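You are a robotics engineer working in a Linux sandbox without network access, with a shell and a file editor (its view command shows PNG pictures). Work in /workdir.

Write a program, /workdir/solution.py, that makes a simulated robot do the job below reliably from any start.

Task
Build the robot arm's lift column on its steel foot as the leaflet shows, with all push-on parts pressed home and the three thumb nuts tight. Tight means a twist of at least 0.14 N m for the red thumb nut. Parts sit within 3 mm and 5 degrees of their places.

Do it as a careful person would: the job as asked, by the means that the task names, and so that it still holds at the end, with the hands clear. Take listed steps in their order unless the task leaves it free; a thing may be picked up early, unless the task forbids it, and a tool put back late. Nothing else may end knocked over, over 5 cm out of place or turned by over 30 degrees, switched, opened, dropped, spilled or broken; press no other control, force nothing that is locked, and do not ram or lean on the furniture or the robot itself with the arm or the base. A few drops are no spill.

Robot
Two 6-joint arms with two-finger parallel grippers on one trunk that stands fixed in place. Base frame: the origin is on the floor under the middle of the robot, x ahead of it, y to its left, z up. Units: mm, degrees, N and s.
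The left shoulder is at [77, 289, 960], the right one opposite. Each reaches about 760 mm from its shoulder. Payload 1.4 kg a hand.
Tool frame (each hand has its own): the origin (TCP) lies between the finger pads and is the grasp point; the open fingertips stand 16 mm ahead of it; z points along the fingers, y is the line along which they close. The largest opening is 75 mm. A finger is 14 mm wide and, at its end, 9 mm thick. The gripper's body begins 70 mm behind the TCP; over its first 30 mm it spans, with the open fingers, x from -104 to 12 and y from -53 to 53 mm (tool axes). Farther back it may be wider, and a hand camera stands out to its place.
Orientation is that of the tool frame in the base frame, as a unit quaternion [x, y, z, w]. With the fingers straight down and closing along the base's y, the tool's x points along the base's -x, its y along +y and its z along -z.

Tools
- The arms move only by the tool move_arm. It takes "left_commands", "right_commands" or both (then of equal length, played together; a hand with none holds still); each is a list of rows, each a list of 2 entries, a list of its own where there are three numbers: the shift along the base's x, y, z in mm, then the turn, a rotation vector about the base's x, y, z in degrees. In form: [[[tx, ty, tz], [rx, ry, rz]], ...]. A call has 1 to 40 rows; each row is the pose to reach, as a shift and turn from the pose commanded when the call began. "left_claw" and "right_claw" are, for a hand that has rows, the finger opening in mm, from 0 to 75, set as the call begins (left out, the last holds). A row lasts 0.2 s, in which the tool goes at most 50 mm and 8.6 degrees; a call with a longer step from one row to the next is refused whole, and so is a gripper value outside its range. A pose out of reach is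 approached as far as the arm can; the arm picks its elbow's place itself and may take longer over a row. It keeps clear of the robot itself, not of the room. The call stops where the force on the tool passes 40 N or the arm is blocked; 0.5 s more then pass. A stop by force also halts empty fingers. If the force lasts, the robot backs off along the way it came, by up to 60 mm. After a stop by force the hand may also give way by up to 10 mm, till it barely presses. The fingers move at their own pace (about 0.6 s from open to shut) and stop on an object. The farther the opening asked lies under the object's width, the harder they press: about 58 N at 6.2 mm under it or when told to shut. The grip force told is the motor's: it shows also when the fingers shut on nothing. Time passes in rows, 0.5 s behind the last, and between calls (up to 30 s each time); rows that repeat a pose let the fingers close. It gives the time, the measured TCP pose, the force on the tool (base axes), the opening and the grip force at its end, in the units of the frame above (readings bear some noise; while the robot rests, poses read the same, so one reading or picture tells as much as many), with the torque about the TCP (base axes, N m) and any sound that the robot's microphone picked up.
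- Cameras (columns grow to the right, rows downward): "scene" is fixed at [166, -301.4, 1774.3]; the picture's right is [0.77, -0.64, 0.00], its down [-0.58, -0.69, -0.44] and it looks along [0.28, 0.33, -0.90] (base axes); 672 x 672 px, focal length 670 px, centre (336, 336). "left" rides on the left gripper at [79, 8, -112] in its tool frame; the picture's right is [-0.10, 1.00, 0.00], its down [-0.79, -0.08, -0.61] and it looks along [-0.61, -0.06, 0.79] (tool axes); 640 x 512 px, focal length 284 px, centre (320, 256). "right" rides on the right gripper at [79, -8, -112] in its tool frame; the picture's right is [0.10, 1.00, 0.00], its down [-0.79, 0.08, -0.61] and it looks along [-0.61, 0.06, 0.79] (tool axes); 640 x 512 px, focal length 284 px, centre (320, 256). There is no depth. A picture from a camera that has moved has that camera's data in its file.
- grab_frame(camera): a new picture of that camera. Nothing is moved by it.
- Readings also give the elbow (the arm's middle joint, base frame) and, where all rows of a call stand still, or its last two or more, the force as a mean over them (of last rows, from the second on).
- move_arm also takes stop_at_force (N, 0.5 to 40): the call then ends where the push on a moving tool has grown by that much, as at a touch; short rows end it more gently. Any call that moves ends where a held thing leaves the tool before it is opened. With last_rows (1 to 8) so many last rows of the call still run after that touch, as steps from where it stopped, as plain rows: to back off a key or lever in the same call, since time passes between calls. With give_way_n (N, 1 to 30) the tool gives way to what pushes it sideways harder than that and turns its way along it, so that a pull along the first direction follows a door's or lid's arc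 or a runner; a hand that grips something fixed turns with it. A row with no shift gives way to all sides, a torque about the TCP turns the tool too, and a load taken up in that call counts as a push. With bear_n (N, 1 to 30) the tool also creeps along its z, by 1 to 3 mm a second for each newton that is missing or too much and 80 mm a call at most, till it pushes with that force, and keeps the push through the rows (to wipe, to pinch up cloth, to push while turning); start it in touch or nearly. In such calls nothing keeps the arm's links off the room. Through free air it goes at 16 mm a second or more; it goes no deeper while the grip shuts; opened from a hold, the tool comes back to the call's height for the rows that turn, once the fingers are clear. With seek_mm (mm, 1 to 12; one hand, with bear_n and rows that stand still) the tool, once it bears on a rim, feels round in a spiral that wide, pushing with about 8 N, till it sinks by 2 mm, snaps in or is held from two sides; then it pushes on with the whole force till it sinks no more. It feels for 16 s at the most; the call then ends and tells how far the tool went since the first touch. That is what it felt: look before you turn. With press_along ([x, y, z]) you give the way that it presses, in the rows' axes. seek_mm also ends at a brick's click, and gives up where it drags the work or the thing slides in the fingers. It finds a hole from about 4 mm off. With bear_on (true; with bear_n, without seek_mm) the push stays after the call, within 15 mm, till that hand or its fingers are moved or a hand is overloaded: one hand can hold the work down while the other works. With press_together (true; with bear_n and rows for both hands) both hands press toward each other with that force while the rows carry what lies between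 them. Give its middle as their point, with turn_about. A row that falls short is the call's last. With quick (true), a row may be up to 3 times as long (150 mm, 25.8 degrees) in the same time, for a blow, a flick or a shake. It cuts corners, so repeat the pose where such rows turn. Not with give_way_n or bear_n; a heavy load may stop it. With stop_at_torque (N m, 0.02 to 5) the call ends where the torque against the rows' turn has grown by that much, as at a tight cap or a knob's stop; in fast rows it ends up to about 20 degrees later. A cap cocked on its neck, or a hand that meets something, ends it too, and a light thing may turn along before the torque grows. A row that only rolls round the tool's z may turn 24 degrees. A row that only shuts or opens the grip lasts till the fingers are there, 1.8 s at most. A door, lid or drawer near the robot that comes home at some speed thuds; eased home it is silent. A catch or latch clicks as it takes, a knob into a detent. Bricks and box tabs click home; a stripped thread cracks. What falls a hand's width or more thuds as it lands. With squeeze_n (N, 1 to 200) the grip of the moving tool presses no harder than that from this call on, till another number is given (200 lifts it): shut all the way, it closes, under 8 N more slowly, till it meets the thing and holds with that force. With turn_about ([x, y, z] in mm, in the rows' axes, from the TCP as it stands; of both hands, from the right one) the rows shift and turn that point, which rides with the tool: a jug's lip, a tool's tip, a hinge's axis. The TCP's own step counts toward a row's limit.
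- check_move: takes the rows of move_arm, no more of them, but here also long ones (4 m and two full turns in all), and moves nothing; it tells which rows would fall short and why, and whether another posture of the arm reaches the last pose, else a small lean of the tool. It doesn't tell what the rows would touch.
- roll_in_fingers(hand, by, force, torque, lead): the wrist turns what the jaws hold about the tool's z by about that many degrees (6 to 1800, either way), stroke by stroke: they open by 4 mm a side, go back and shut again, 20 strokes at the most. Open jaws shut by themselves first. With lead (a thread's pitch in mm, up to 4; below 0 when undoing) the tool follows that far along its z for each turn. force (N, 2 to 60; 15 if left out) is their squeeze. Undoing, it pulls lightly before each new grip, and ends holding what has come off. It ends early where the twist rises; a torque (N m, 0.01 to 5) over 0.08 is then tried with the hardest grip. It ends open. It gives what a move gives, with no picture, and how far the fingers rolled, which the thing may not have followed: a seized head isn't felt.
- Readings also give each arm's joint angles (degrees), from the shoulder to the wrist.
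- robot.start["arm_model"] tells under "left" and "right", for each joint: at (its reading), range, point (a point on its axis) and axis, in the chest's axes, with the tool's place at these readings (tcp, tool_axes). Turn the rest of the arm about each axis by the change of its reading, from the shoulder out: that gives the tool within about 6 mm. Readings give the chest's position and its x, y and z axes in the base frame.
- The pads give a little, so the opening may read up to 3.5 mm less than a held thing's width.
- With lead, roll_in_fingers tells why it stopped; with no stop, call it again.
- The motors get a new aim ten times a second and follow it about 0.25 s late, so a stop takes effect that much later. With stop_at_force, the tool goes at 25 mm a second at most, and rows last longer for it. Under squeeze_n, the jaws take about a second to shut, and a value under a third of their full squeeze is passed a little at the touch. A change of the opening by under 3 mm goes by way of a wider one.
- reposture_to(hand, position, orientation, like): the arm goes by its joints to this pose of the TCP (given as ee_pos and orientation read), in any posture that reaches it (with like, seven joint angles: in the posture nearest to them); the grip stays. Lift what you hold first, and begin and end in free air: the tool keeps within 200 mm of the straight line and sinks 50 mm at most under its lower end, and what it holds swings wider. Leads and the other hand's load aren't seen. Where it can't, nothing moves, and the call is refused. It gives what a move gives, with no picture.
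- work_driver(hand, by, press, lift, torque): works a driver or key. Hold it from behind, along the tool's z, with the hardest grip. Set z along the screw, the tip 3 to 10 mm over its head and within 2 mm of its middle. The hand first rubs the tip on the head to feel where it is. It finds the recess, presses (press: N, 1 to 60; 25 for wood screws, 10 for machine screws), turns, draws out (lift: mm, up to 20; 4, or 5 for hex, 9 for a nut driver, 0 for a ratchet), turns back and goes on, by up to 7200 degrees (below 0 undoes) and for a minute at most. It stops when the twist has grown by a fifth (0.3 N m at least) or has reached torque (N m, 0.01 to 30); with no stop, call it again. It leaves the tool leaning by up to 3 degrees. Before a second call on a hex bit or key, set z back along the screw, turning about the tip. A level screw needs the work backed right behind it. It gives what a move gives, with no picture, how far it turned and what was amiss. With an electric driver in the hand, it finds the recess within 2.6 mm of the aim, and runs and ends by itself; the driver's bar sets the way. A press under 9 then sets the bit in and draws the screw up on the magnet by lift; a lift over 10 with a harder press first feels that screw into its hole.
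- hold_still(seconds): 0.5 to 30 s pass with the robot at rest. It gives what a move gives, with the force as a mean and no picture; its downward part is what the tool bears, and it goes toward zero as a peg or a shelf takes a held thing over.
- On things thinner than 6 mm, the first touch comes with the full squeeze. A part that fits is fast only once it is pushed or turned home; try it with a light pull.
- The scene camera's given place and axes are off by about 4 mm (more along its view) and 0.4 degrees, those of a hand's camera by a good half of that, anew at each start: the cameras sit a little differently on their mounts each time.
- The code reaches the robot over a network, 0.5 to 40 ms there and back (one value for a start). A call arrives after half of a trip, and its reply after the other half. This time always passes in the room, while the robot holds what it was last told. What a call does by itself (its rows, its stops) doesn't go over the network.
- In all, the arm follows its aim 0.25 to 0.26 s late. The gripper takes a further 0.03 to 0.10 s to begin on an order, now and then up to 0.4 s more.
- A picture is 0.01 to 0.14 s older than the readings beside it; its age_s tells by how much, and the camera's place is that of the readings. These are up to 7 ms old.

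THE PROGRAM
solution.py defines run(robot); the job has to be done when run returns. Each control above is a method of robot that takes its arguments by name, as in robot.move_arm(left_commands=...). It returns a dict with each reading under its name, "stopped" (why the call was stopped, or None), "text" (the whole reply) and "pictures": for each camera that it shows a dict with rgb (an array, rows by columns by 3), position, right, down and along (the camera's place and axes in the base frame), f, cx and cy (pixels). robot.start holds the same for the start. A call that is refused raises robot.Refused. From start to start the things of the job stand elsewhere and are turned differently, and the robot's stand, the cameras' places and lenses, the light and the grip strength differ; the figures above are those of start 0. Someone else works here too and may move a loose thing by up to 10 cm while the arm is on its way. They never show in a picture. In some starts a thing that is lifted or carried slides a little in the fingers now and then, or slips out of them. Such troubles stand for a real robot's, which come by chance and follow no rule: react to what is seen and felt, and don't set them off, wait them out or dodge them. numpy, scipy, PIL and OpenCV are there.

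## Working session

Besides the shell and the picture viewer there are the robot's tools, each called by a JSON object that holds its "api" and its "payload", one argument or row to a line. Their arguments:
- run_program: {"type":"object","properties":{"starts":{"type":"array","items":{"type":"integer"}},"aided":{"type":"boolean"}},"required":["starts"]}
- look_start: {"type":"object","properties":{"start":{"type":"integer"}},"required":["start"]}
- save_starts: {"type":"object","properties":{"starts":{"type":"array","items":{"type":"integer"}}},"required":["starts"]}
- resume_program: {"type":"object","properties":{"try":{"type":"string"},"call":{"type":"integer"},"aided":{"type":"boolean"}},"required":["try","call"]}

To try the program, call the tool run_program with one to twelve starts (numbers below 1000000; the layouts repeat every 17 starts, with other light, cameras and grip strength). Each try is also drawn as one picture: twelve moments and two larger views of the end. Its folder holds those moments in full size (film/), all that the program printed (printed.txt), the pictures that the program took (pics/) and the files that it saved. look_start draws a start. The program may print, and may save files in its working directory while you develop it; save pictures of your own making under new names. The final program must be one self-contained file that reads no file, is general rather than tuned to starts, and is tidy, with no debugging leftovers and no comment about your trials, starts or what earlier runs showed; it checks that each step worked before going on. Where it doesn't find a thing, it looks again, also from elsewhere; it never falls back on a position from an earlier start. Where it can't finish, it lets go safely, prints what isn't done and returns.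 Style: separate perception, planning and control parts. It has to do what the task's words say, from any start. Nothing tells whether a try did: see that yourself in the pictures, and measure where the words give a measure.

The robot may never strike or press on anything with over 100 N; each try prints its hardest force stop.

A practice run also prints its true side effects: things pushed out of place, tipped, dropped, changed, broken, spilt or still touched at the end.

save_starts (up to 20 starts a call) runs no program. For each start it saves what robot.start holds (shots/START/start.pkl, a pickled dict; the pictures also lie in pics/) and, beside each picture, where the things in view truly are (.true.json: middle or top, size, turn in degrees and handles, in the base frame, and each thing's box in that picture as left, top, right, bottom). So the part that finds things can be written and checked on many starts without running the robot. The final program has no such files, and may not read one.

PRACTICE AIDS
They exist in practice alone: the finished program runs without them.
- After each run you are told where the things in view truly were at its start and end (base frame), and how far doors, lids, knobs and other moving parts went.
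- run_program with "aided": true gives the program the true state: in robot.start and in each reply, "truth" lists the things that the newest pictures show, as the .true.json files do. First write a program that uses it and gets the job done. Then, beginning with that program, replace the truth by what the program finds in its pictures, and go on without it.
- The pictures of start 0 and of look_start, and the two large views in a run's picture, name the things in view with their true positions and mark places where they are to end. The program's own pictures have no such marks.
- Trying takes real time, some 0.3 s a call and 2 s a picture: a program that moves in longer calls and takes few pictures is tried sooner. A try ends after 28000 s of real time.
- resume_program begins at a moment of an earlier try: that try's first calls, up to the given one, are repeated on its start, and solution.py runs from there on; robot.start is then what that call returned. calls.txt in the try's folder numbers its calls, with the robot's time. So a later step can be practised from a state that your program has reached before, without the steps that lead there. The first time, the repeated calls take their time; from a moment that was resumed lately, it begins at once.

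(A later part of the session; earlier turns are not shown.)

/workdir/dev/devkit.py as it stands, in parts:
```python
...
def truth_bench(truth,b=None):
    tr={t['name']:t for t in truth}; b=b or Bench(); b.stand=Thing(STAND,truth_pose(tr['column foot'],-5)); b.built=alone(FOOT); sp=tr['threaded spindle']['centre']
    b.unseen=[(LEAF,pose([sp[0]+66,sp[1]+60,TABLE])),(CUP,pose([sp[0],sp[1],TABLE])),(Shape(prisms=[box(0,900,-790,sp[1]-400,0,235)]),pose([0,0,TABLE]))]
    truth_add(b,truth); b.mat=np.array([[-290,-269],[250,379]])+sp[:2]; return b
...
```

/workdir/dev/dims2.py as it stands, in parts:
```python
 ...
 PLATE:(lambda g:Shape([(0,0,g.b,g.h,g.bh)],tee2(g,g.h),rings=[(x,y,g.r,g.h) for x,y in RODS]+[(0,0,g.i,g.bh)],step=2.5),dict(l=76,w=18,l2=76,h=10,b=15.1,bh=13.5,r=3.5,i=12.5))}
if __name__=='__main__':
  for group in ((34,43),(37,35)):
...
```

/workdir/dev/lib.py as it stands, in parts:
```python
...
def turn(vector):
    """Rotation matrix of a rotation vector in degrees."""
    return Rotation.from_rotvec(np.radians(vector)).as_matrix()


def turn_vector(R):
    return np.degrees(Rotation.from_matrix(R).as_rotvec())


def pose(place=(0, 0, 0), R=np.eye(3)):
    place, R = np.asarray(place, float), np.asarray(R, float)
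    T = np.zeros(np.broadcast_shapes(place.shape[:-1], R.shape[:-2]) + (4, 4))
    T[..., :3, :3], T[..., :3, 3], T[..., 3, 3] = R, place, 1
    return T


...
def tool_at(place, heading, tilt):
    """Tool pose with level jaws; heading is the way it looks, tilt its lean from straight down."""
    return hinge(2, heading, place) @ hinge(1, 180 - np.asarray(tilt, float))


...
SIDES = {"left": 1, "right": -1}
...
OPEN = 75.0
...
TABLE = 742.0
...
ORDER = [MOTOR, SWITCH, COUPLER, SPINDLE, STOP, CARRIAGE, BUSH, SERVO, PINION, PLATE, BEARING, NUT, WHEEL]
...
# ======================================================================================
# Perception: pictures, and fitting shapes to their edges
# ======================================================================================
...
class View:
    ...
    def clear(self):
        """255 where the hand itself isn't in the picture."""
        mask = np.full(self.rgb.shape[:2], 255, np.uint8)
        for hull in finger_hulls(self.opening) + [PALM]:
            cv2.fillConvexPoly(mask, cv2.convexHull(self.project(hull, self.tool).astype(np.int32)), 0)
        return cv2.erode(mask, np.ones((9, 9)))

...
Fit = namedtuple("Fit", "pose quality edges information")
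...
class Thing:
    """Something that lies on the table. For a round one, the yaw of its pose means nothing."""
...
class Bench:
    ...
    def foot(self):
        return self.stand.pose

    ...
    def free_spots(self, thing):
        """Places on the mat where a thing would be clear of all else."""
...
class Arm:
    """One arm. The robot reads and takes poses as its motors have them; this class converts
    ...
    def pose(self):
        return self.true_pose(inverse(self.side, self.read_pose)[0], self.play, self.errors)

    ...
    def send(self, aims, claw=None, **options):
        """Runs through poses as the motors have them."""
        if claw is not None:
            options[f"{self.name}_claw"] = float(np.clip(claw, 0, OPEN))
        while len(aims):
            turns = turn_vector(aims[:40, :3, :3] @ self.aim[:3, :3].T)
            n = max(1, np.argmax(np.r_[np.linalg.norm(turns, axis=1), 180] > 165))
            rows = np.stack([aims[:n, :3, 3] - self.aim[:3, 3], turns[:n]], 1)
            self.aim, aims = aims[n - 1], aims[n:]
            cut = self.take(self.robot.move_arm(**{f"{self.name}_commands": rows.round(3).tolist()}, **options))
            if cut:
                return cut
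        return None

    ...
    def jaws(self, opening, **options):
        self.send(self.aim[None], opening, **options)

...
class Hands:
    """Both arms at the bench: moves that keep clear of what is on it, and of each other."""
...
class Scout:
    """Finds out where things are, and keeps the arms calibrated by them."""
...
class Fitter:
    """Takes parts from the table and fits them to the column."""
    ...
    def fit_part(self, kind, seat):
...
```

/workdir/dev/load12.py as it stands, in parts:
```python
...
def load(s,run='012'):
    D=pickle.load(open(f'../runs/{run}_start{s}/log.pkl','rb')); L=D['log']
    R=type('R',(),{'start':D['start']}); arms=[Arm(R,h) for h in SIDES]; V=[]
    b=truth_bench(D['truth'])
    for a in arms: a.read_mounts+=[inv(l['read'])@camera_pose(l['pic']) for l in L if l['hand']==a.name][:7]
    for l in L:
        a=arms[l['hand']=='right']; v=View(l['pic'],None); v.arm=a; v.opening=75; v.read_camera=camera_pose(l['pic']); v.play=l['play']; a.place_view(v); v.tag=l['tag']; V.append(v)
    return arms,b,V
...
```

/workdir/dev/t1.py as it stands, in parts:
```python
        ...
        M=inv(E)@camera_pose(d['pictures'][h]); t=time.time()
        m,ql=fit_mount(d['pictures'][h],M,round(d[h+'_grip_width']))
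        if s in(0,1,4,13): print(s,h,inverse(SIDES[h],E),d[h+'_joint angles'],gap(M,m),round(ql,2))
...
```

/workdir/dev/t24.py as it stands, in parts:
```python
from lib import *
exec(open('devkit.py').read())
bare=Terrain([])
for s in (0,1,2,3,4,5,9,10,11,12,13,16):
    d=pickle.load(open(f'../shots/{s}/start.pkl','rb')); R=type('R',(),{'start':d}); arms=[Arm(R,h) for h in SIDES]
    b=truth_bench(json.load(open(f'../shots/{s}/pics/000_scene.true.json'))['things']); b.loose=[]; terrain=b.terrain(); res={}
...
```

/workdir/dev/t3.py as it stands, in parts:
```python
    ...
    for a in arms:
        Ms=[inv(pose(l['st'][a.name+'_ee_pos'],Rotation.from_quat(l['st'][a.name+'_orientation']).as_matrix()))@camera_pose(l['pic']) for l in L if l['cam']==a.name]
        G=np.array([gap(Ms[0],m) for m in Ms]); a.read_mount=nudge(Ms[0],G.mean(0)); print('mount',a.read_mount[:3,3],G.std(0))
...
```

```bash
cd /workdir/dev; cat > dry.py <<'EOF'
import lib,sys
from lib import *
src=open('devkit.py').read(); exec(src,lib.__dict__); from lib import *
verbose='-v' in sys.argv; notes=[]
class Fake:
    Refused=ValueError
    def __init__(s,start):
        s.start=start; s.r={k:v for k,v in start.items() if k not in('pictures','truth')}; s.r['stopped']=None; s.n=0; s.width=0; s.all=[]; s.truth=[]; s.rows=0
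        s.cmd={h:pose(start[h+'_ee_pos'],Rotation.from_quat(start[h+'_orientation']).as_matrix()) for h in SIDES}
    def move_arm(s,**k):
        s.n+=1
        for h in SIDES:
            if h+'_commands' in k:
                R=np.array([[[0]*3]*2]+k[h+'_commands'],float); s.rows+=len(R)+1.5
                assert np.linalg.norm(np.diff(R[:,0],axis=0),axis=1).max()<=50,'long row'
                M=turn(R[:,1]); d=turn_vector(M[1:]@M[:-1].transpose(0,2,1)); assert np.linalg.norm(d,axis=1).max()<=8.6,'wide row'
                T=s.cmd[h]; s.cmd[h]=T=pose(T[:3,3]+R[-1,0],M[-1]@T[:3,:3])
                s.r[h+'_ee_pos']=T[:3,3]; s.r[h+'_orientation']=Rotation.from_matrix(T[:3,:3]).as_quat()
                if h+'_claw' in k: s.r[h+'_grip_width']=k[h+'_claw'] or s.width
        return dict(s.r)
def log(*a,end=''):
    if verbose: print(*map(fmt,a))
    if a[0]=='vantage' and a[1]<0.12: notes.append(f'v{a[1]:.2f}')
    if a[0]=='plan': notes.append(('' if a[1] else 'R')+f'{a[2][0]}{a[6]}'+(f' m{a[4]:.0f}' if a[4]<20 and a[1] else '')+(f' d{a[11]}' if a[11] else '')+(' SHAFT' if a[9]==4.6 else ''))
lib.log=log; lib.keep=lib.tell=lambda *a:0
Arm.look=lambda s:None; lib.locate=lambda v,k,T,*a:Fit(T,1,1,0); lib.anchor=lambda *a:0; lib.height_on_column=lambda *a:(0,1)
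Fitter.sense=lambda s,arm,*a:arm.pose@arm.load[1]
pick0=Fitter.pick
def pick(s,plan,thing): plan.arm.robot.width=plan.grip.width-1; return pick0(s,plan,thing)
Fitter.pick=pick
exec(open('dry_more.py').read())
def setup(s):
    d=pickle.load(open(f'../shots/{s}/start.pkl','rb')); R=Fake(d); arms=[Arm(R,h) for h in SIDES]
    b=truth_bench(sum((json.load(open(f'../shots/{s}/pics/000_{c}.true.json'))['things'] for c in('scene','left','right')),[]))
    rng=np.random.default_rng(s)
    for k in ORDER:
        while sum(t.kind is k for t in b.loose)<len(k.seats):
            t=Thing(k,pose((*b.foot[:2,3],TABLE))); sp=b.free_spots(t); sp=sp[(sp[:,0]>240)&(sp[:,0]<b.mat[1,0]-150)]; t.pose=pose(sp[rng.integers(len(sp))]); b.loose.append(t)
    H=Hands(R,arms,b); return R,H,Fitter(H,Scout(H))
if __name__=='__main__':
  lo,hi=map(int,sys.argv[1].split('-'))
  for s in map(int,[a for a in sys.argv[2:] if a!='-v']):
    R,H,F=setup(s); b=H.bench; t0=time.process_time(); print('S',s,end=': ')
    for i,(kind,seat) in enumerate([(k,x) for k in ORDER for x in k.seats][:hi]):
        notes.clear(); n=len(b.built)
        try:
            if i>=lo: F.fit_part(kind,seat)
        except (Trouble,AssertionError) as e:
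            notes.append(f'ERR {e} @'+'>'.join(f.f_code.co_name for f,_ in traceback.walk_tb(e.__traceback__))[18:])
            frames=[f for f,_ in traceback.walk_tb(e.__traceback__)]
            for a in H.arms: a.load=None; T=tool_at((270,470*a.side,1020),39*a.side,10); R.cmd[a.name]=a.aim=T; a.jaws(OPEN)
        if len(b.built)==n:
            b.built.append((kind.shape,pose(seat))); same=[t for t in b.loose if t.kind is kind]
            if len(same)>len(kind.seats)-1-kind.seats.index(seat): b.loose.remove(same[0])
        if i>=lo: print(kind.name.split()[-1][:4],*notes,end='; ',flush=True)
    print('| calls',R.n,'t',round(R.rows*0.2),'cpu',round(time.process_time()-t0),flush=True)
EOF
touch dry_more.py; timeout 550 python dry.py 0-15 0 > ../tmp/o1.txt 2>&1 & timeout 550 python dry.py 0-15 12 > ../tmp/o2.txt 2>&1; wait; cat ../tmp/o1.txt ../tmp/o2.txt
```

```text
S 0: Traceback (most recent call last):
  File "/workdir/dev/dry.py", line 47, in <module>
    if i>=lo: F.fit_part(kind,seat)
              ~~~~~~~~~~^^^^^^^^^^^
  File "/workdir/dev/lib.py", line 1852, in fit_part
    self.pick(plan, thing)
    ~~~~~~~~~^^^^^^^^^^^^^
  File "/workdir/dev/dry.py", line 29, in pick
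    def pick(s,plan,thing): plan.arm.robot.width=plan.grip.width-1; return pick0(s,plan,thing)
                                                                           ~~~~~^^^^^^^^^^^^^^
  File "/workdir/dev/lib.py", line 1719, in pick
    self.hands.park(self.hands.partner(arm))
    ~~~~~~~~~~~~~~~^^^^^^^^^^^^^^^^^^^^^^^^^
  File "/workdir/dev/lib.py", line 1546, in park
    self.travel(arm, T, None if arm.load else OPEN)
    ~~~~~~~~~~~^^^^^^^^^^^^^^^^^^^^^^^^^^^^^^^^^^^^
  File "/workdir/dev/lib.py", line 1538, in travel
    cut = arm.run(forward(arm.side, postures), pace, claw=claw)
  File "/workdir/dev/lib.py", line 1450, in run
    return self.drive(motors, pace, **options)
           ~~~~~~~~~~^^^^^^^^^^^^^^^^^^^^^^^^^
  File "/workdir/dev/lib.py", line 1461, in drive
    return self.send(forward(self.side, np.stack([np.interp(marks, rows, q) for q in motors.T], 1)), **options)
           ~~~~~~~~~^^^^^^^^^^^^^^^^^^^^^^^^^^^^^^^^^^^^^^^^^^^^^^^^^^^^^^^^^^^^^^^^^^^^^^^^^^^^^^^^^^^^^^^^^^^
  File "/workdir/dev/lib.py", line 1437, in send
    cut = self.take(self.robot.move_arm(**{f"{self.name}_commands": rows.round(3).tolist()}, **options))
  File "/workdir/dev/lib.py", line 1421, in take
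    self.sounds += [str(value) for key, value in reply.items() if value and ("sound" in key or "heard" in key)]
                                                                  ^^^^^
ValueError: The truth value of an array with more than one element is ambiguous. Use a.any() or a.all()
S 12: Traceback (most recent call last):
  File "/workdir/dev/dry.py", line 47, in <module>
    if i>=lo: F.fit_part(kind,seat)
              ~~~~~~~~~~^^^^^^^^^^^
  File "/workdir/dev/lib.py", line 1852, in fit_part
    self.pick(plan, thing)
    ~~~~~~~~~^^^^^^^^^^^^^
  File "/workdir/dev/dry.py", line 29, in pick
    def pick(s,plan,thing): plan.arm.robot.width=plan.grip.width-1; return pick0(s,plan,thing)
                                                                           ~~~~~^^^^^^^^^^^^^^
  File "/workdir/dev/lib.py", line 1719, in pick
    self.hands.park(self.hands.partner(arm))
    ~~~~~~~~~~~~~~~^^^^^^^^^^^^^^^^^^^^^^^^^
  File "/workdir/dev/lib.py", line 1546, in park
    self.travel(arm, T, None if arm.load else OPEN)
    ~~~~~~~~~~~^^^^^^^^^^^^^^^^^^^^^^^^^^^^^^^^^^^^
  File "/workdir/dev/lib.py", line 1538, in travel
    cut = arm.run(forward(arm.side, postures), pace, claw=claw)
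  File "/workdir/dev/lib.py", line 1450, in run
    return self.drive(motors, pace, **options)
           ~~~~~~~~~~^^^^^^^^^^^^^^^^^^^^^^^^^
  File "/workdir/dev/lib.py", line 1461, in drive
    return self.send(forward(self.side, np.stack([np.interp(marks, rows, q) for q in motors.T], 1)), **options)
           ~~~~~~~~~^^^^^^^^^^^^^^^^^^^^^^^^^^^^^^^^^^^^^^^^^^^^^^^^^^^^^^^^^^^^^^^^^^^^^^^^^^^^^^^^^^^^^^^^^^^
  File "/workdir/dev/lib.py", line 1437, in send
    cut = self.take(self.robot.move_arm(**{f"{self.name}_commands": rows.round(3).tolist()}, **options))
  File "/workdir/dev/lib.py", line 1421, in take
    self.sounds += [str(value) for key, value in reply.items() if value and ("sound" in key or "heard" in key)]
                                                                  ^^^^^
ValueError: The truth value of an array with more than one element is ambiguous. Use a.any() or a.all()
```

```bash
cd /workdir; ls; wc -l src/*; ls dev; cat dev/build.py; cat dev/cfg.json
```

```text
dev
pics
runs
shots
solution.py
src
start0
tmp
   17 src/00_head.py
  200 src/10_geometry.py
  128 src/20_robot.py
  137 src/30_kit.py
  198 src/40_view.py
  253 src/43_find.py
   32 src/48_bench.py
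   41 src/49_sight.py
  133 src/50_terrain.py
  133 src/55_grasps.py
   54 src/58_vantage.py
  156 src/70_arm.py
   51 src/75_hands.py
  137 src/80_survey.py
  163 src/85_fitter.py
 1833 total
__pycache__
armfit.py
base0.py
build.py
cal2.py
calib.py
cfg.json
devkit.py
dims.py
dims2.py
dry.py
dry_more.py
eng.py
exp1.py
exp2.py
exp3.py
exp4.py
exp5.py
exp6.py
exp7.py
exp8.py
exp9.py
fing.py
fing2.py
footfit.py
footposes.pkl
gripm.py
init_foot.py
kin0.py
kin1.py
kv.py
lg.py
lib.py
load12.py
load6.py
mont.py
parts0.py
parts1.py
show_leaf.py
t0.py
t1.py
t10.py
t11.py
t12.py
t13.py
t14.py
t15.py
t16.py
t17.py
t18.py
t19.py
t2.py
t20.py
t21.py
t22.py
t23.py
t24.py
t3.py
t4.py
t5.py
t6.py
t7.py
t8.py
t9.py
import glob,sys
def source(pattern='/workdir/src/[0-9]*.py'):
    return '\n\n'.join(open(f).read().rstrip('\n')+'\n' for f in sorted(glob.glob(pattern)))
if __name__=='__main__':
    open('/workdir/dev/lib.py','w').write(source())
    if len(sys.argv)>1:
        extra='' if sys.argv[1]=='final' else ''.join('\n\n'+open(f'/workdir/dev/{n}.py').read() for n in sys.argv[1:])
        open('/workdir/solution.py','w').write(source()+extra)
{"steps":[0,15]}
```

```bash
cd /workdir; cat src/00_head.py src/10_geometry.py src/20_robot.py
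```

```text
"""Builds the lift column on its steel foot, in the order of the leaflet.

The file has six parts: geometry, models (of the robot and of the kit), perception, planning,
control, and the job that ties them together. Units are mm, degrees and N; poses are 4 x 4
matrices in the robot's base frame unless a comment says otherwise.
"""
from collections import namedtuple
from contextlib import suppress
from dataclasses import dataclass, field
from functools import cached_property, lru_cache
from itertools import product

import cv2
import numpy as np
from scipy.optimize import linear_sum_assignment
from scipy.spatial import ConvexHull
from scipy.spatial.transform import Rotation
# ======================================================================================
# Geometry
# ======================================================================================

def turn(vector):
    """Rotation matrix of a rotation vector in degrees."""
    return Rotation.from_rotvec(np.radians(vector)).as_matrix()


def turn_vector(R):
    return np.degrees(Rotation.from_matrix(R).as_rotvec())


def pose(place=(0, 0, 0), R=np.eye(3)):
    place, R = np.asarray(place, float), np.asarray(R, float)
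    T = np.zeros(np.broadcast_shapes(place.shape[:-1], R.shape[:-2]) + (4, 4))
    T[..., :3, :3], T[..., :3, 3], T[..., 3, 3] = R, place, 1
    return T


def hinge(axis, angle, place=(0, 0, 0)):
    """Pose turned by angle (or by an array of angles) about axis 0, 1 or 2."""
    a = np.radians(angle)
    R = np.zeros(np.shape(a) + (3, 3))
    i, j = (axis + 1) % 3, (axis + 2) % 3
    R[..., axis, axis] = 1
    R[..., i, i] = R[..., j, j] = np.cos(a)
    R[..., j, i], R[..., i, j] = np.sin(a), -np.sin(a)
    return pose(place, R)


def inv(T):
    R = np.swapaxes(T[..., :3, :3], -1, -2)
    return pose(-(R @ T[..., :3, 3:])[..., 0], R)


def apply(T, points):
    """Points (n, 3) moved by one pose or by a stack of poses."""
    return np.asarray(points) @ np.swapaxes(T[..., :3, :3], -1, -2) + T[..., None, :3, 3]


def nudge(T, step):
    """T shifted and turned along its own axes by a 6-vector."""
    step = np.asarray(step, float)
    return T @ pose(step[..., :3], turn(step[..., 3:]))


def gap(A, B):
    """The 6-vector that nudges A onto B."""
    D = inv(A) @ B
    return np.r_[D[:3, 3], turn_vector(D[:3, :3])]


def raised(T, height):
    return pose(np.multiply.outer(height, [0, 0, 1])) @ T


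def yaw_of(T):
    return np.degrees(np.arctan2(T[1, 0], T[0, 0]))


def lean_of(T):
    return np.degrees(np.arccos(np.clip(T[2, 2], -1, 1)))


def wrap(angle, period=360):
    return (angle + period / 2) % period - period / 2


def line(A, B, step=10.0, step_turn=3.0):
    """Poses on the straight way from A (left out) to B."""
    d = gap(A, B)
    n = int(max(np.linalg.norm(d[:3]) / step, np.linalg.norm(d[3:]) / step_turn)) + 1
    return nudge(A, np.arange(1, n + 1)[:, None] / n * d)


def tool_at(place, heading, tilt):
    """Tool pose with level jaws; heading is the way it looks, tilt its lean from straight down."""
    return hinge(2, heading, place) @ hinge(1, 180 - np.asarray(tilt, float))


def box(x0, x1, y0, y1, z0, z1):
    return np.array([[x0, y0], [x1, y0], [x1, y1], [x0, y1]], float), z0, z1


def ring_points(radius, z, n=12, centre=(0, 0)):
    a = (np.arange(n) + 0.5) * 2 * np.pi / n
    return np.c_[centre[0] + radius * np.cos(a), centre[1] + radius * np.sin(a), np.full(n, z)]


def grid(*axes):
    return np.stack(np.meshgrid(*axes, indexing="ij"), -1).reshape(-1, len(axes)).astype(float)


def skin(corners, step):
    """Points about step apart all over the convex hull of the corners."""
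    corners = np.asarray(corners, float)
    points = []
    for face in corners[ConvexHull(corners).simplices]:
        n = int(2 * np.linalg.norm(face - np.roll(face, 1, 0), axis=1).max() / step) + 1
        share = grid(np.arange(n + 1), np.arange(n + 1)) / n
        share = share[share.sum(1) < 1.0001]
        points.append(face[0] + share @ (face[1:] - face[0]))
    points = np.vstack(points)
    return np.vstack([corners, points[np.unique(np.round(points / step), axis=0, return_index=True)[1]]])


class Shape:
    """A solid of upright cylinders (x, y, r, z0, z1), upright convex prisms (outline, z0, z1) and
    convex hulls, with the edges that a picture shows of it. rings (x, y, r, z) and lines (a, b)
    are further edges, such as the rims of holes."""

    def __init__(self, cylinders=(), prisms=(), hulls=(), rings=(), lines=(), step=1.5):
        self.cylinders = np.array(cylinders, float).reshape(-1, 5)
        solids = [np.array([[*p, z] for p in o for z in (z0, z1)]) for o, z0, z1 in prisms] + list(hulls)
        faces = [np.unique(ConvexHull(s).equations.round(6), axis=0) for s in solids]
        self.planes = np.tile([0, 0, 0, -1e3], (len(faces), max(map(len, faces), default=1), 1))
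        for planes, face in zip(self.planes, faces):
            planes[:len(face)] = face
        self.pieces = solids + [np.vstack([ring_points(r, z, 16, (x, y)) for z in ends])
                                for x, y, r, *ends in self.cylinders]
        edges = [np.zeros((0, 9))]

        def add_line(a, b, outward):
            a, b = np.array(a, float), np.array(b, float)
            length = np.linalg.norm(b - a)
            n = int(np.clip(length / step, 1, 24))
            share = (np.arange(n)[:, None] + 0.5) / n
            edges.append(np.c_[a + share * (b - a), np.tile([*(b - a) / length, *outward], (n, 1))])

        def add_circle(x, y, r, z, side):
            unit = ring_points(1, 0, int(np.clip(6.3 * r / step, 10, 48)))
            outward = unit * abs(side) + [0, 0, -side if side else 1]
            edges.append(np.c_[[x, y, z] + r * unit, np.cross([0, 0, 1], unit), outward])

        for outline, z0, z1 in prisms:
            along = np.roll(outline, -1, 0) - outline
            out = along[:, ::-1] * [1, -1] / np.linalg.norm(along, axis=1)[:, None]
            for k, corner in enumerate(outline):
                add_line([*corner, z1], [*(corner + along[k]), z1], [*out[k], -1])
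                add_line([*corner, z0], [*(corner + along[k]), z0], [*out[k], 1])
                add_line([*corner, z0], [*corner, z1], [*(out[k] + out[k - 1]), 0])
        for x, y, r, z0, z1 in self.cylinders:
            add_circle(x, y, r, z1, 1)
            add_circle(x, y, r, z0, -1)
        for ring in rings:
            add_circle(*ring, 0)
        for a, b in lines:
            add_line(a, b, (0, 0, 0))
        edges = np.vstack(edges)
        edges = edges[~self.holds(edges[:, :3] + 0.3 * edges[:, 6:])]
        self.points, self.tangents = edges[:, :3], edges[:, 3:6]
        flanks = []
        for x, y, r, z0, z1 in self.cylinders:
            n = int(np.clip((z1 - z0) / step, 1, 20))
            flanks += [(x, y, r, z0 + (k + 0.5) / n * (z1 - z0), side) for k in range(n) for side in (-1, 1)]
        self.flanks = np.array(flanks).reshape(-1, 5)

    @cached_property
    def surface(self):
        return np.vstack([skin(piece, 6.0) for piece in self.pieces])

    @cached_property
    def ball(self):
        """The middle and the radius of a ball round it."""
        corners = np.vstack(self.pieces)
        middle = (corners.min(0) + corners.max(0)) / 2
        return middle, np.linalg.norm(corners - middle, axis=1).max() + 2

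    def holds(self, points):
        c, z = self.cylinders, points[:, 2:]
        radial = np.linalg.norm(points[:, None, :2] - c[:, :2], axis=2)
        in_cylinder = (radial < c[:, 2] - 0.05) & (z > c[:, 3] + 0.05) & (z < c[:, 4] - 0.05)
        depth = np.einsum("mkj,nj->nmk", self.planes[..., :3], points) + self.planes[..., 3]
        return in_cylinder.any(1) | (depth < -0.05).all(2).any(1)

    def edges(self, eye):
        """Edge points and their tangents, with the flanks of the cylinders as seen from eye."""
        centre, r, z, side = self.flanks[:, :2], *self.flanks[:, 2:].T
        d = eye[:2] - centre
        a = np.arctan2(d[:, 1], d[:, 0]) + side * np.arccos(r / np.maximum(np.hypot(*d.T), r))
        flank = np.c_[centre + r[:, None] * np.c_[np.cos(a), np.sin(a)], z]
        return np.vstack([self.points, flank]), np.vstack([self.tangents, np.tile([0, 0, 1.0], (len(z), 1))])

    def hides(self, eye, points, grow=-0.12):
        """Which points the solid, grown by so much, hides from eye."""
        rays, c = points - eye, self.cylinders
        with np.errstate(divide="ignore", invalid="ignore"):
            offset = eye[:2] - c[:, :2]
            a, b = (rays[:, :2] ** 2).sum(1)[:, None], rays[:, :2] @ offset.T
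            root = np.sqrt(b * b - a * ((offset ** 2).sum(1) - (c[:, 2] + grow) ** 2))
            low, high = (c[:, 3] - grow - eye[2]) / rays[:, 2:], (c[:, 4] + grow - eye[2]) / rays[:, 2:]
            enter = np.maximum((-b - root) / a, np.minimum(low, high)).clip(0)
            leave = np.minimum((-b + root) / a, np.maximum(low, high)).clip(None, 1)
            hidden = (enter < leave).any(1)
            slope = np.einsum("mkj,nj->nmk", self.planes[..., :3], rays) + 1e-12
            cross = (grow - self.planes[..., 3] - self.planes[..., :3] @ eye) / slope
            enter = np.where(slope < 0, cross, 0).max(2).clip(0)
            leave = np.where(slope > 0, cross, 1).min(2).clip(None, 1)
        return hidden | (enter < leave).any(1)
# ======================================================================================
# Models: the robot
# ======================================================================================

SIDES = {"left": 1, "right": -1}
JOINT_RANGE = np.array([[-120, 120], [-60, 118], [2, 175], [-88, 88], [-75, 75], [-118, 118]], float)
UPPER_ARM, FOREARM, WRIST = 264.0, (245.0, 60.0), 74.0
FLANGE = np.array([-44, 0, -166.3])
LONGEST_STRETCH = 513.0
OPEN = 75.0
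JOINT_GIVE = np.array([0, 0.03, 0.02, 0.62, 0.85, 0])
JOINT_SOFTNESS = np.array([0.2, 0.16, 0.22, 3.4, 3.2, 4.5])
BASE_PLAY = 0.12
PLATFORM_EDGE, PLATFORM_TOP = 152, 880
PLATFORM = Shape([(65, y, 62, 0, 1010) for y in (-300, 300)], [box(-100, PLATFORM_EDGE, -452, 452, 0, PLATFORM_TOP)])
PLATFORM_ZONE = Shape(PLATFORM.cylinders, [box(-100, PLATFORM_EDGE + 8, -452, 452, 0, PLATFORM_TOP + 8)])


def shoulder(side):
    return np.array([60, 300 * side, 959.9])


def link_poses(side, q):
    """Poses of forearm, wrist and tool for joint angles q (..., 6)."""
    q = np.moveaxis(np.asarray(q, float), -1, 0)
    forearm = hinge(2, q[0], shoulder(side)) @ hinge(1, q[1], (20, 0, 0)) @ hinge(1, q[2] - 90, (0, 0, UPPER_ARM))
    wrist = forearm @ hinge(1, q[3] - 90, (FOREARM[0], 0, FOREARM[1]))
    return forearm, wrist, wrist @ hinge(0, q[4], (0, 0, -WRIST)) @ hinge(2, q[5]) @ hinge(1, 180, FLANGE)


def forward(side, q):
    return link_poses(side, q)[2]


def inverse(side, T):
    """Joint angles for tool poses T, and the slack left to the nearest limit (below 0: no reach)."""
    centre = T[..., :3, 3] + T[..., :3, :3] @ FLANGE - shoulder(side)
    azimuth = np.degrees(np.arctan2(centre[..., 1], centre[..., 0]))
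    R = (hinge(2, -azimuth) @ T)[..., :3, :3]
    pitch = np.degrees(np.arctan2(R[..., 0, 2], -R[..., 2, 2]))
    R = hinge(1, pitch)[..., :3, :3] @ R
    yaw = np.degrees(np.arcsin(np.clip(R[..., 1, 2], -1, 1)))
    roll = np.degrees(np.arctan2(-R[..., 0, 1], -R[..., 0, 0]))
    out = np.hypot(centre[..., 0], centre[..., 1]) - WRIST * np.sin(np.radians(pitch)) - 20
    up = centre[..., 2] + WRIST * np.cos(np.radians(pitch))
    stretch, lower = np.hypot(out, up), np.hypot(*FOREARM)

    def corner(a, b, c):
        return np.degrees(np.arccos(np.clip((a * a + b * b - c * c) / (2 * a * b), -1, 1)))

    lift = np.degrees(np.arctan2(out, up)) - corner(UPPER_ARM, stretch, lower)
    elbow = 180 - corner(UPPER_ARM, lower, stretch) + np.degrees(np.arctan2(FOREARM[1], FOREARM[0]))
    q = np.stack([azimuth, lift, elbow, 180 - pitch - lift - elbow, yaw, roll], -1)
    slack = np.minimum(q - JOINT_RANGE[:, 0], JOINT_RANGE[:, 1] - q).min(-1)
    return q, np.minimum(slack, LONGEST_STRETCH - stretch)


def overdrive(side, q, force):
    """How far each joint's aim has to lie beyond q for the tool to push with this force."""
    places = forward(side, q + np.eye(7, 6) * 0.01)[:, :3, 3]
    return (places[:6] - places[6]) @ force / 1000 / np.radians(0.01) * JOINT_SOFTNESS


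def sag(side, q):
    """How far the links' own weight bends each joint beyond its motor, in degrees."""
    forearm, wrist, tool = link_poses(side, np.asarray(q)[..., None, :] + np.eye(7, 6) * 0.01)
    masses = ((0.8, tool, (-32, 0, -105)), (0.45, wrist, (25, 0, -55)), (1.8, forearm, (78, 0, 28)))
    energy = sum(9.81e-3 * mass * (link[..., 2, :] @ [*centre, 1]) for mass, link, centre in masses)
    return (energy[..., 6:] - energy[..., :6]) / np.radians(0.01) * JOINT_GIVE


# A finger is a blade: rows of (z, x of its back edge, x of its front edge, thickness), tool frame.
BLADE = [(16, -6.4, 5.6, 3.0), (-7, -25, 6, 6.7), (-11, -29, 6, 7.4), (-25, -45, 6.3, 12.7),
         (-38, -75, 6.6, 18), (-45, -104, 7, 22), (-56, -104, 12, 22)]
PALM = grid((-104, 12), (-42, 42), (-90, -56))
PALM_CLEARANCE = np.array([(x, side * y, z) for x, y in ((10, 30), (-22, 52), (-68, 52), (-103, 33))
                           for side in (-1, 1) for z in (-100, -56)])


def finger_hulls(opening, least=0):
    return [np.array([(x, side * (opening / 2 + y), z) for z, back, front, thick in rows
                      for x in (back, front) for y in (0, max(thick, least))])
            for side in (-1, 1) for rows in zip(BLADE, BLADE[1:])]


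def drum(axis, radius, start, end, centre=(0, 0, 0)):
    ends = np.vstack([ring_points(radius, start), ring_points(radius, end)])
    return np.roll(ends, axis + 1, axis=1) + centre


def camera_hulls(side):
    bar = np.vstack([grid([x], y + np.array([-4, 4]), (-124, -116)) for x, y in ((0, 0), (80, 8 * side))])
    return [bar, grid((72, 100), 8 * side + np.array([-14, 14]), (-138, -110))]


@lru_cache(128)
def hand_shape(opening, side=0):
    """The hand with the outline of its fingers as edges; given a side, with its camera too."""
    lines = []
    for sign in (-1, 1):
        back = [(4.5, 0.1, 16), (-6.4, 0.2, 16), (-25.3, 0.6, -7), (-45, 2.6, -25)]
        front = [(5.6, 3, 15), (6, 7.4, -11.3), (6.4, 14.7, -29.8), (7, 22.3, -49.6)]
        for chain in [back, front] + [[(5.6, 0.7, 16), (5.6, 1.3, 16)]] * 3:
            chain = [(x, sign * (opening / 2 + y), z) for x, y, z in chain]
            lines += zip(chain, chain[1:])
    return Shape(hulls=finger_hulls(opening) + [PALM, HAND_MOTOR] + camera_hulls(side) * abs(side), lines=lines)


@lru_cache(128)
def hand_points(side, opening):
    """Points all over the hand and its camera, tool frame."""
    return np.vstack([skin(hull, 5.0) for hull in finger_hulls(opening, 8) + [PALM_CLEARANCE, HAND_MOTOR] + camera_hulls(side)])


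HAND_MOTOR = drum(2, 31, -170, -90, (-44, 0, 0))
WRIST_POINTS = np.vstack([skin(drum(0, 33, -35, 88, (0, 0, -WRIST)), 11), skin(drum(1, 35, -42, 42), 11),
                          skin(grid((0, 88), (-33, 33), (-WRIST, 0)), 11)])
FOREARM_POINTS = skin(drum(0, 38, 0, FOREARM[0], (0, 0, FOREARM[1])), 12)


def arm_points(side, q, hand):
    """Points all over an arm at postures q, given those of its hand."""
    forearm, wrist, tool = link_poses(side, q)
    return np.concatenate([apply(tool, hand), apply(wrist, WRIST_POINTS), apply(forearm, FOREARM_POINTS)], -2)


# An arm's errors: six joint offsets, a nudge of its base and a nudge of its camera.
ARM_ERROR_SPREAD = np.array([1, 0.7, 0.7, 2, 2, 2] + [8, 4, 2.5, 0.4, 0.7, 0.01] + [0.5, 0.5, 1, 0.15, 0.15, 0.15])
```

```bash
cd /workdir; cat src/30_kit.py
```

```text
# ======================================================================================
# Models: the kit. A part's frame stands on its lowest point; the foot's has the motor's axis
# as z and looks along y at the rear rod.
# ======================================================================================

TABLE = 742.0
RODS = [(-58, 0), (58, 0), (0, 58)]
FRONT = (0, -52)


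def frame(x, y, inner, z0, z1, centre=(0, 0)):
    """The four walls of a pocket."""
    (u, v), (a, b) = centre, inner
    return [box(u - x, u - a, v - y, v + y, z0, z1), box(u + a, u + x, v - y, v + y, z0, z1),
            box(u - x, u + x, v + b, v + y, z0, z1), box(u - x, u + x, v - y, v - b, z0, z1)]


def tee(height):
    return [box(-76.3, 76.3, -18.2, 18.2, 0, height), box(-18.2, 18.2, 18.2, 76.3, 0, height)]


def octagon(a, c, z0, z1):
    return np.array([[a, -c], [a, c], [c, a], [-c, a], [-a, c], [-a, -c], [-c, -a], [c, -a]], float), z0, z1


FOOT = Shape(
    cylinders=[(x, y, *piece) for x, y in RODS for piece in ((12, 8, 75), (4.8, 75, 174), (2.65, 174, 192))],
    prisms=[box(-84.9, 84.9, -70, 79.9, 7.1, 7.2), *frame(24.8, 24.8, (21.35, 21.35), 8, 19.1)[:3],
            box(-24.8, -9.2, -24.8, -21.35, 8, 19.1), box(9.2, 24.8, -24.8, -21.35, 8, 19.1),
            box(-13, 13, -60.6, -43.4, 8, 53), box(-8.2, 8.2, -58.8, -55.3, 53, 61.3),
            box(-8.2, 8.2, -48.7, -45.2, 53, 61.3)], step=2.0)

# A grip: the point of the part that the finger tips come down to, the headings that the hand may
# have there (None: any), and the part's width between the pads.
Grip = namedtuple("Grip", "point headings width drawback", defaults=[0])


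@dataclass(eq=False)
class Kind:
    name: str
    shape: Shape
    spots: dict
    symmetry: int
    grips: list
    seats: list
    entry: float
    drops: tuple = (0,)
    lean: float = 0.3
    rest: float = 0
    clicks: bool = True

    @cached_property
    def halo(self):
        """Points on the table just round it."""
        ways = ring_points(1, 0, 16)
        corners = np.vstack(self.shape.pieces) * [1, 1, 0]
        return corners[(ways @ corners.T).argmax(1)] + ways * (5 + self.radius / 15)

    @property
    def height(self):
        return np.vstack(self.shape.pieces)[:, 2].max()

    @property
    def radius(self):
        return np.linalg.norm(np.vstack(self.shape.pieces)[:, :2], axis=1).max()


def disc(name, radius, height, holes, spots, grip_height, seats, entry, hub=(0, 0), **more):
    """A round part, which may stand on a hub (radius, height)."""
    cylinders = [(0, 0, radius, hub[1], height)] + [(0, 0, hub[0], 0, hub[1])] * (hub[1] > 0)
    shape = Shape(cylinders, rings=[(0, 0, r, height) for r in holes])
    return Kind(name, shape, spots, 0, [Grip((0, 0, grip_height), None, 2 * radius)], seats, entry, **more)


def on_rods(z):
    return [(x, y, z) for x, y in RODS[::-1]]


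MOTOR = Kind(
    "stepper motor",
    Shape([(0, 0, 10.5, 38, 39.7), (0, 0, 2.3, 39.7, 60)], [octagon(21, 16.8, 0, 38), box(-8, 8, -28, -21, 1.5, 7.5)],
          rings=[(x, y, 1.5, 38) for x, y in product((-15.5, 15.5), repeat=2)]),
    {"not green": np.vstack([ring_points(16, 38), ring_points(20.5, 19)]), "grey": ring_points(15, 38)}, 1,
    [Grip((0, y, z), (90, 270), 42, (z - 24 - y / 2) / 8) for y in (0, -7, -14) for z in (24, 29)]
    + [Grip((0, 0, 42), range(254, 287, 4), 4.6, 8)], [(0, 0, 8)], 11, drops=(0, 6), clicks=False)
SWITCH = Kind(
    "limit switch",
    Shape([(0, 0, 1.9, 21, 26)], [box(-12, 12, -7.6, 7.6, 8.6, 9.6), box(-9.7, 9.7, -3.4, 3.4, 9.6, 21)]),
    {"red": grid((-11, -5, 5, 11), (-6.3, 6.3), [9.6]), "black": grid((-7.5, -5, 5, 7.5), [0], (16, 20))}, 2,
    [Grip((0, 0, 12.5), (90, 270), 19.4, 1), Grip((0, 0, 12.5), (0, 180), 6.9)], [(*FRONT, 56)], 6)
COUPLER = disc("shaft coupler", 9.35, 25, [5], {"blue": np.vstack([ring_points(7.4, 25), ring_points(5, 8)])},
               8, [(0, 0, 56)], 12)
SPINDLE = Kind(
    "spindle", Shape([(0, 0, 4, 0, 18), (0, 0, 10.8, 18, 22), (0, 0, 4.9, 22, 35), (0, 0, 3.75, 35, 139)]),
    {"brass": ring_points(8, 22)}, 0, [Grip((0, 0, 95), None, 8)], [(0, 0, 69)], 12, lean=2, rest=4)
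STOP = disc("bump stop", 13.9, 15.5, [5.2], {"black": np.vstack([ring_points(10, 15.5), ring_points(13.5, 8)])},
            2.5, on_rods(75), 117, drops=(0, 15, 30, 45, 60, 75), clicks=False)
CARRIAGE = Kind(
    "carriage",
    Shape(prisms=tee(17.5) + [box(-15.1, 15.1, -61.6, -18.2, 0, 7.7), *frame(15.1, 9.6, (12.1, 6.7), 7.7, 17.5, FRONT)],
          rings=[(x, y, 9.5, 17.5) for x, y in RODS] + [(0, 0, 5, 17.5)], step=2.5),
    {"orange": np.r_[grid((-72, -40, -20, 20, 40, 72), (-12, 12), [17]), grid((-12, 12), (-50, -30, 30, 45, 72), [8])]},
    1, [Grip((0, -50, 2.5), (90, 270), 30)], [(0, 0, 91)], 118, drops=(0, 10, 25))
BUSH = Kind(
    "rod bearing",
    Shape([(0, 0, 9.2, 0, 16.5), (0, 0, 15, 16.5, 19.3), (0, 0, 9.3, 19.3, 35.5)], rings=[(0, 0, 5.3, 35.5)]),
    {"not green": ring_points(12.3, 19.3), "grey": ring_points(7.4, 35.5)}, 0,
    [Grip((0, 0, 22), None, 18.6), Grip((0, 0, 29), None, 18.6, 1)], on_rods(93), 99)
SERVO = Kind(
    "servo", Shape([(0, 0, 2.4, 26, 31.7)], [box(-11.4, 11.4, -6, 6, 0, 26)]),
    {"blue": grid((-9.5, -6, 6, 9.5), (-4, 4), [26])}, 2,
    [Grip((0, 0, 13), (90, 270), 23), Grip((0, 0, 13), (0, 180), 12)], [(*FRONT, 99)], 10)
PINION = disc("pinion", 11.7, 14, [], {"yellow": np.vstack([ring_points(9, 14), ring_points(4, 14, 4)])},
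              4, [(*FRONT, 126)], 5, hub=(5, 5.7), lean=8)
PLATE = Kind(
    "top plate",
    Shape([(0, 0, 15.1, 10, 13)], tee(10), rings=[(x, y, 3, 10) for x, y in RODS] + [(0, 0, 12.8, 13)], step=2.5),
    {"white": np.r_[grid((-72, -45, -25, 25, 45, 72), (-12, 12), [10]), grid((-12, 12), (30, 45, 72), [10])]}, 1,
    [Grip((0, 38, 2), (90, 270), 36), Grip((-38, 0, 2), (0, 180), 36), Grip((38, 0, 2), (0, 180), 36)], [(0, 0, 174)], 34)
BEARING = disc("ball bearing", 11.5, 8, [9.6, 6.3, 4.2], {"red": ring_points(8, 8), "not red": ring_points(4.3, 8)},
               2, [(0, 0, 184)], 24, drops=(0, 3))
NUT = disc("thumb nut", 10.7, 12, [2.7], {"red": np.vstack([ring_points(9, 12, 6), ring_points(4.7, 12)])},
           2.5, on_rods(184), 8, hub=(6.5, 3))
WHEEL = disc("hand wheel", 14.5, 20, [], {"purple": np.vstack([ring_points(11, 20), ring_points(4, 20, 4)])},
             8, [(0, 0, 196)], 12, hub=(8.4, 9))

ORDER = [MOTOR, SWITCH, COUPLER, SPINDLE, STOP, CARRIAGE, BUSH, SERVO, PINION, PLATE, BEARING, NUT, WHEEL]

STAND = Kind("foot", FOOT, {"grey": grid((-75, -35, 35, 75), (-62, -30, 35, 72), [7])}, 1, [], [()], 0)
CUP = Shape([(0, 0, 10.5, 4, 21)], [box(-22, 22, -28, 28, 0, 4)])
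MOTOR_PLUG = grid((-5, 0, 5), (-26, -24), [7.5])
LEAFLET_WIDTH = 420
LEAFLET = Shape(prisms=[box(k * 6, 200, -225, 225, 0, k * 10.4 + 14) for k in range(25)])

# The space that is kept clear of until it has been looked at.
UNSEEN = Shape(prisms=[box(150, 570, -400, 790, 0, 200), box(150, 570, -790, -400, 0, 240), box(570, 930, -790, 790, 0, 290)])
LOW_THINGS = Shape(prisms=[box(150, 930, -790, 790, 0, 55)])
```

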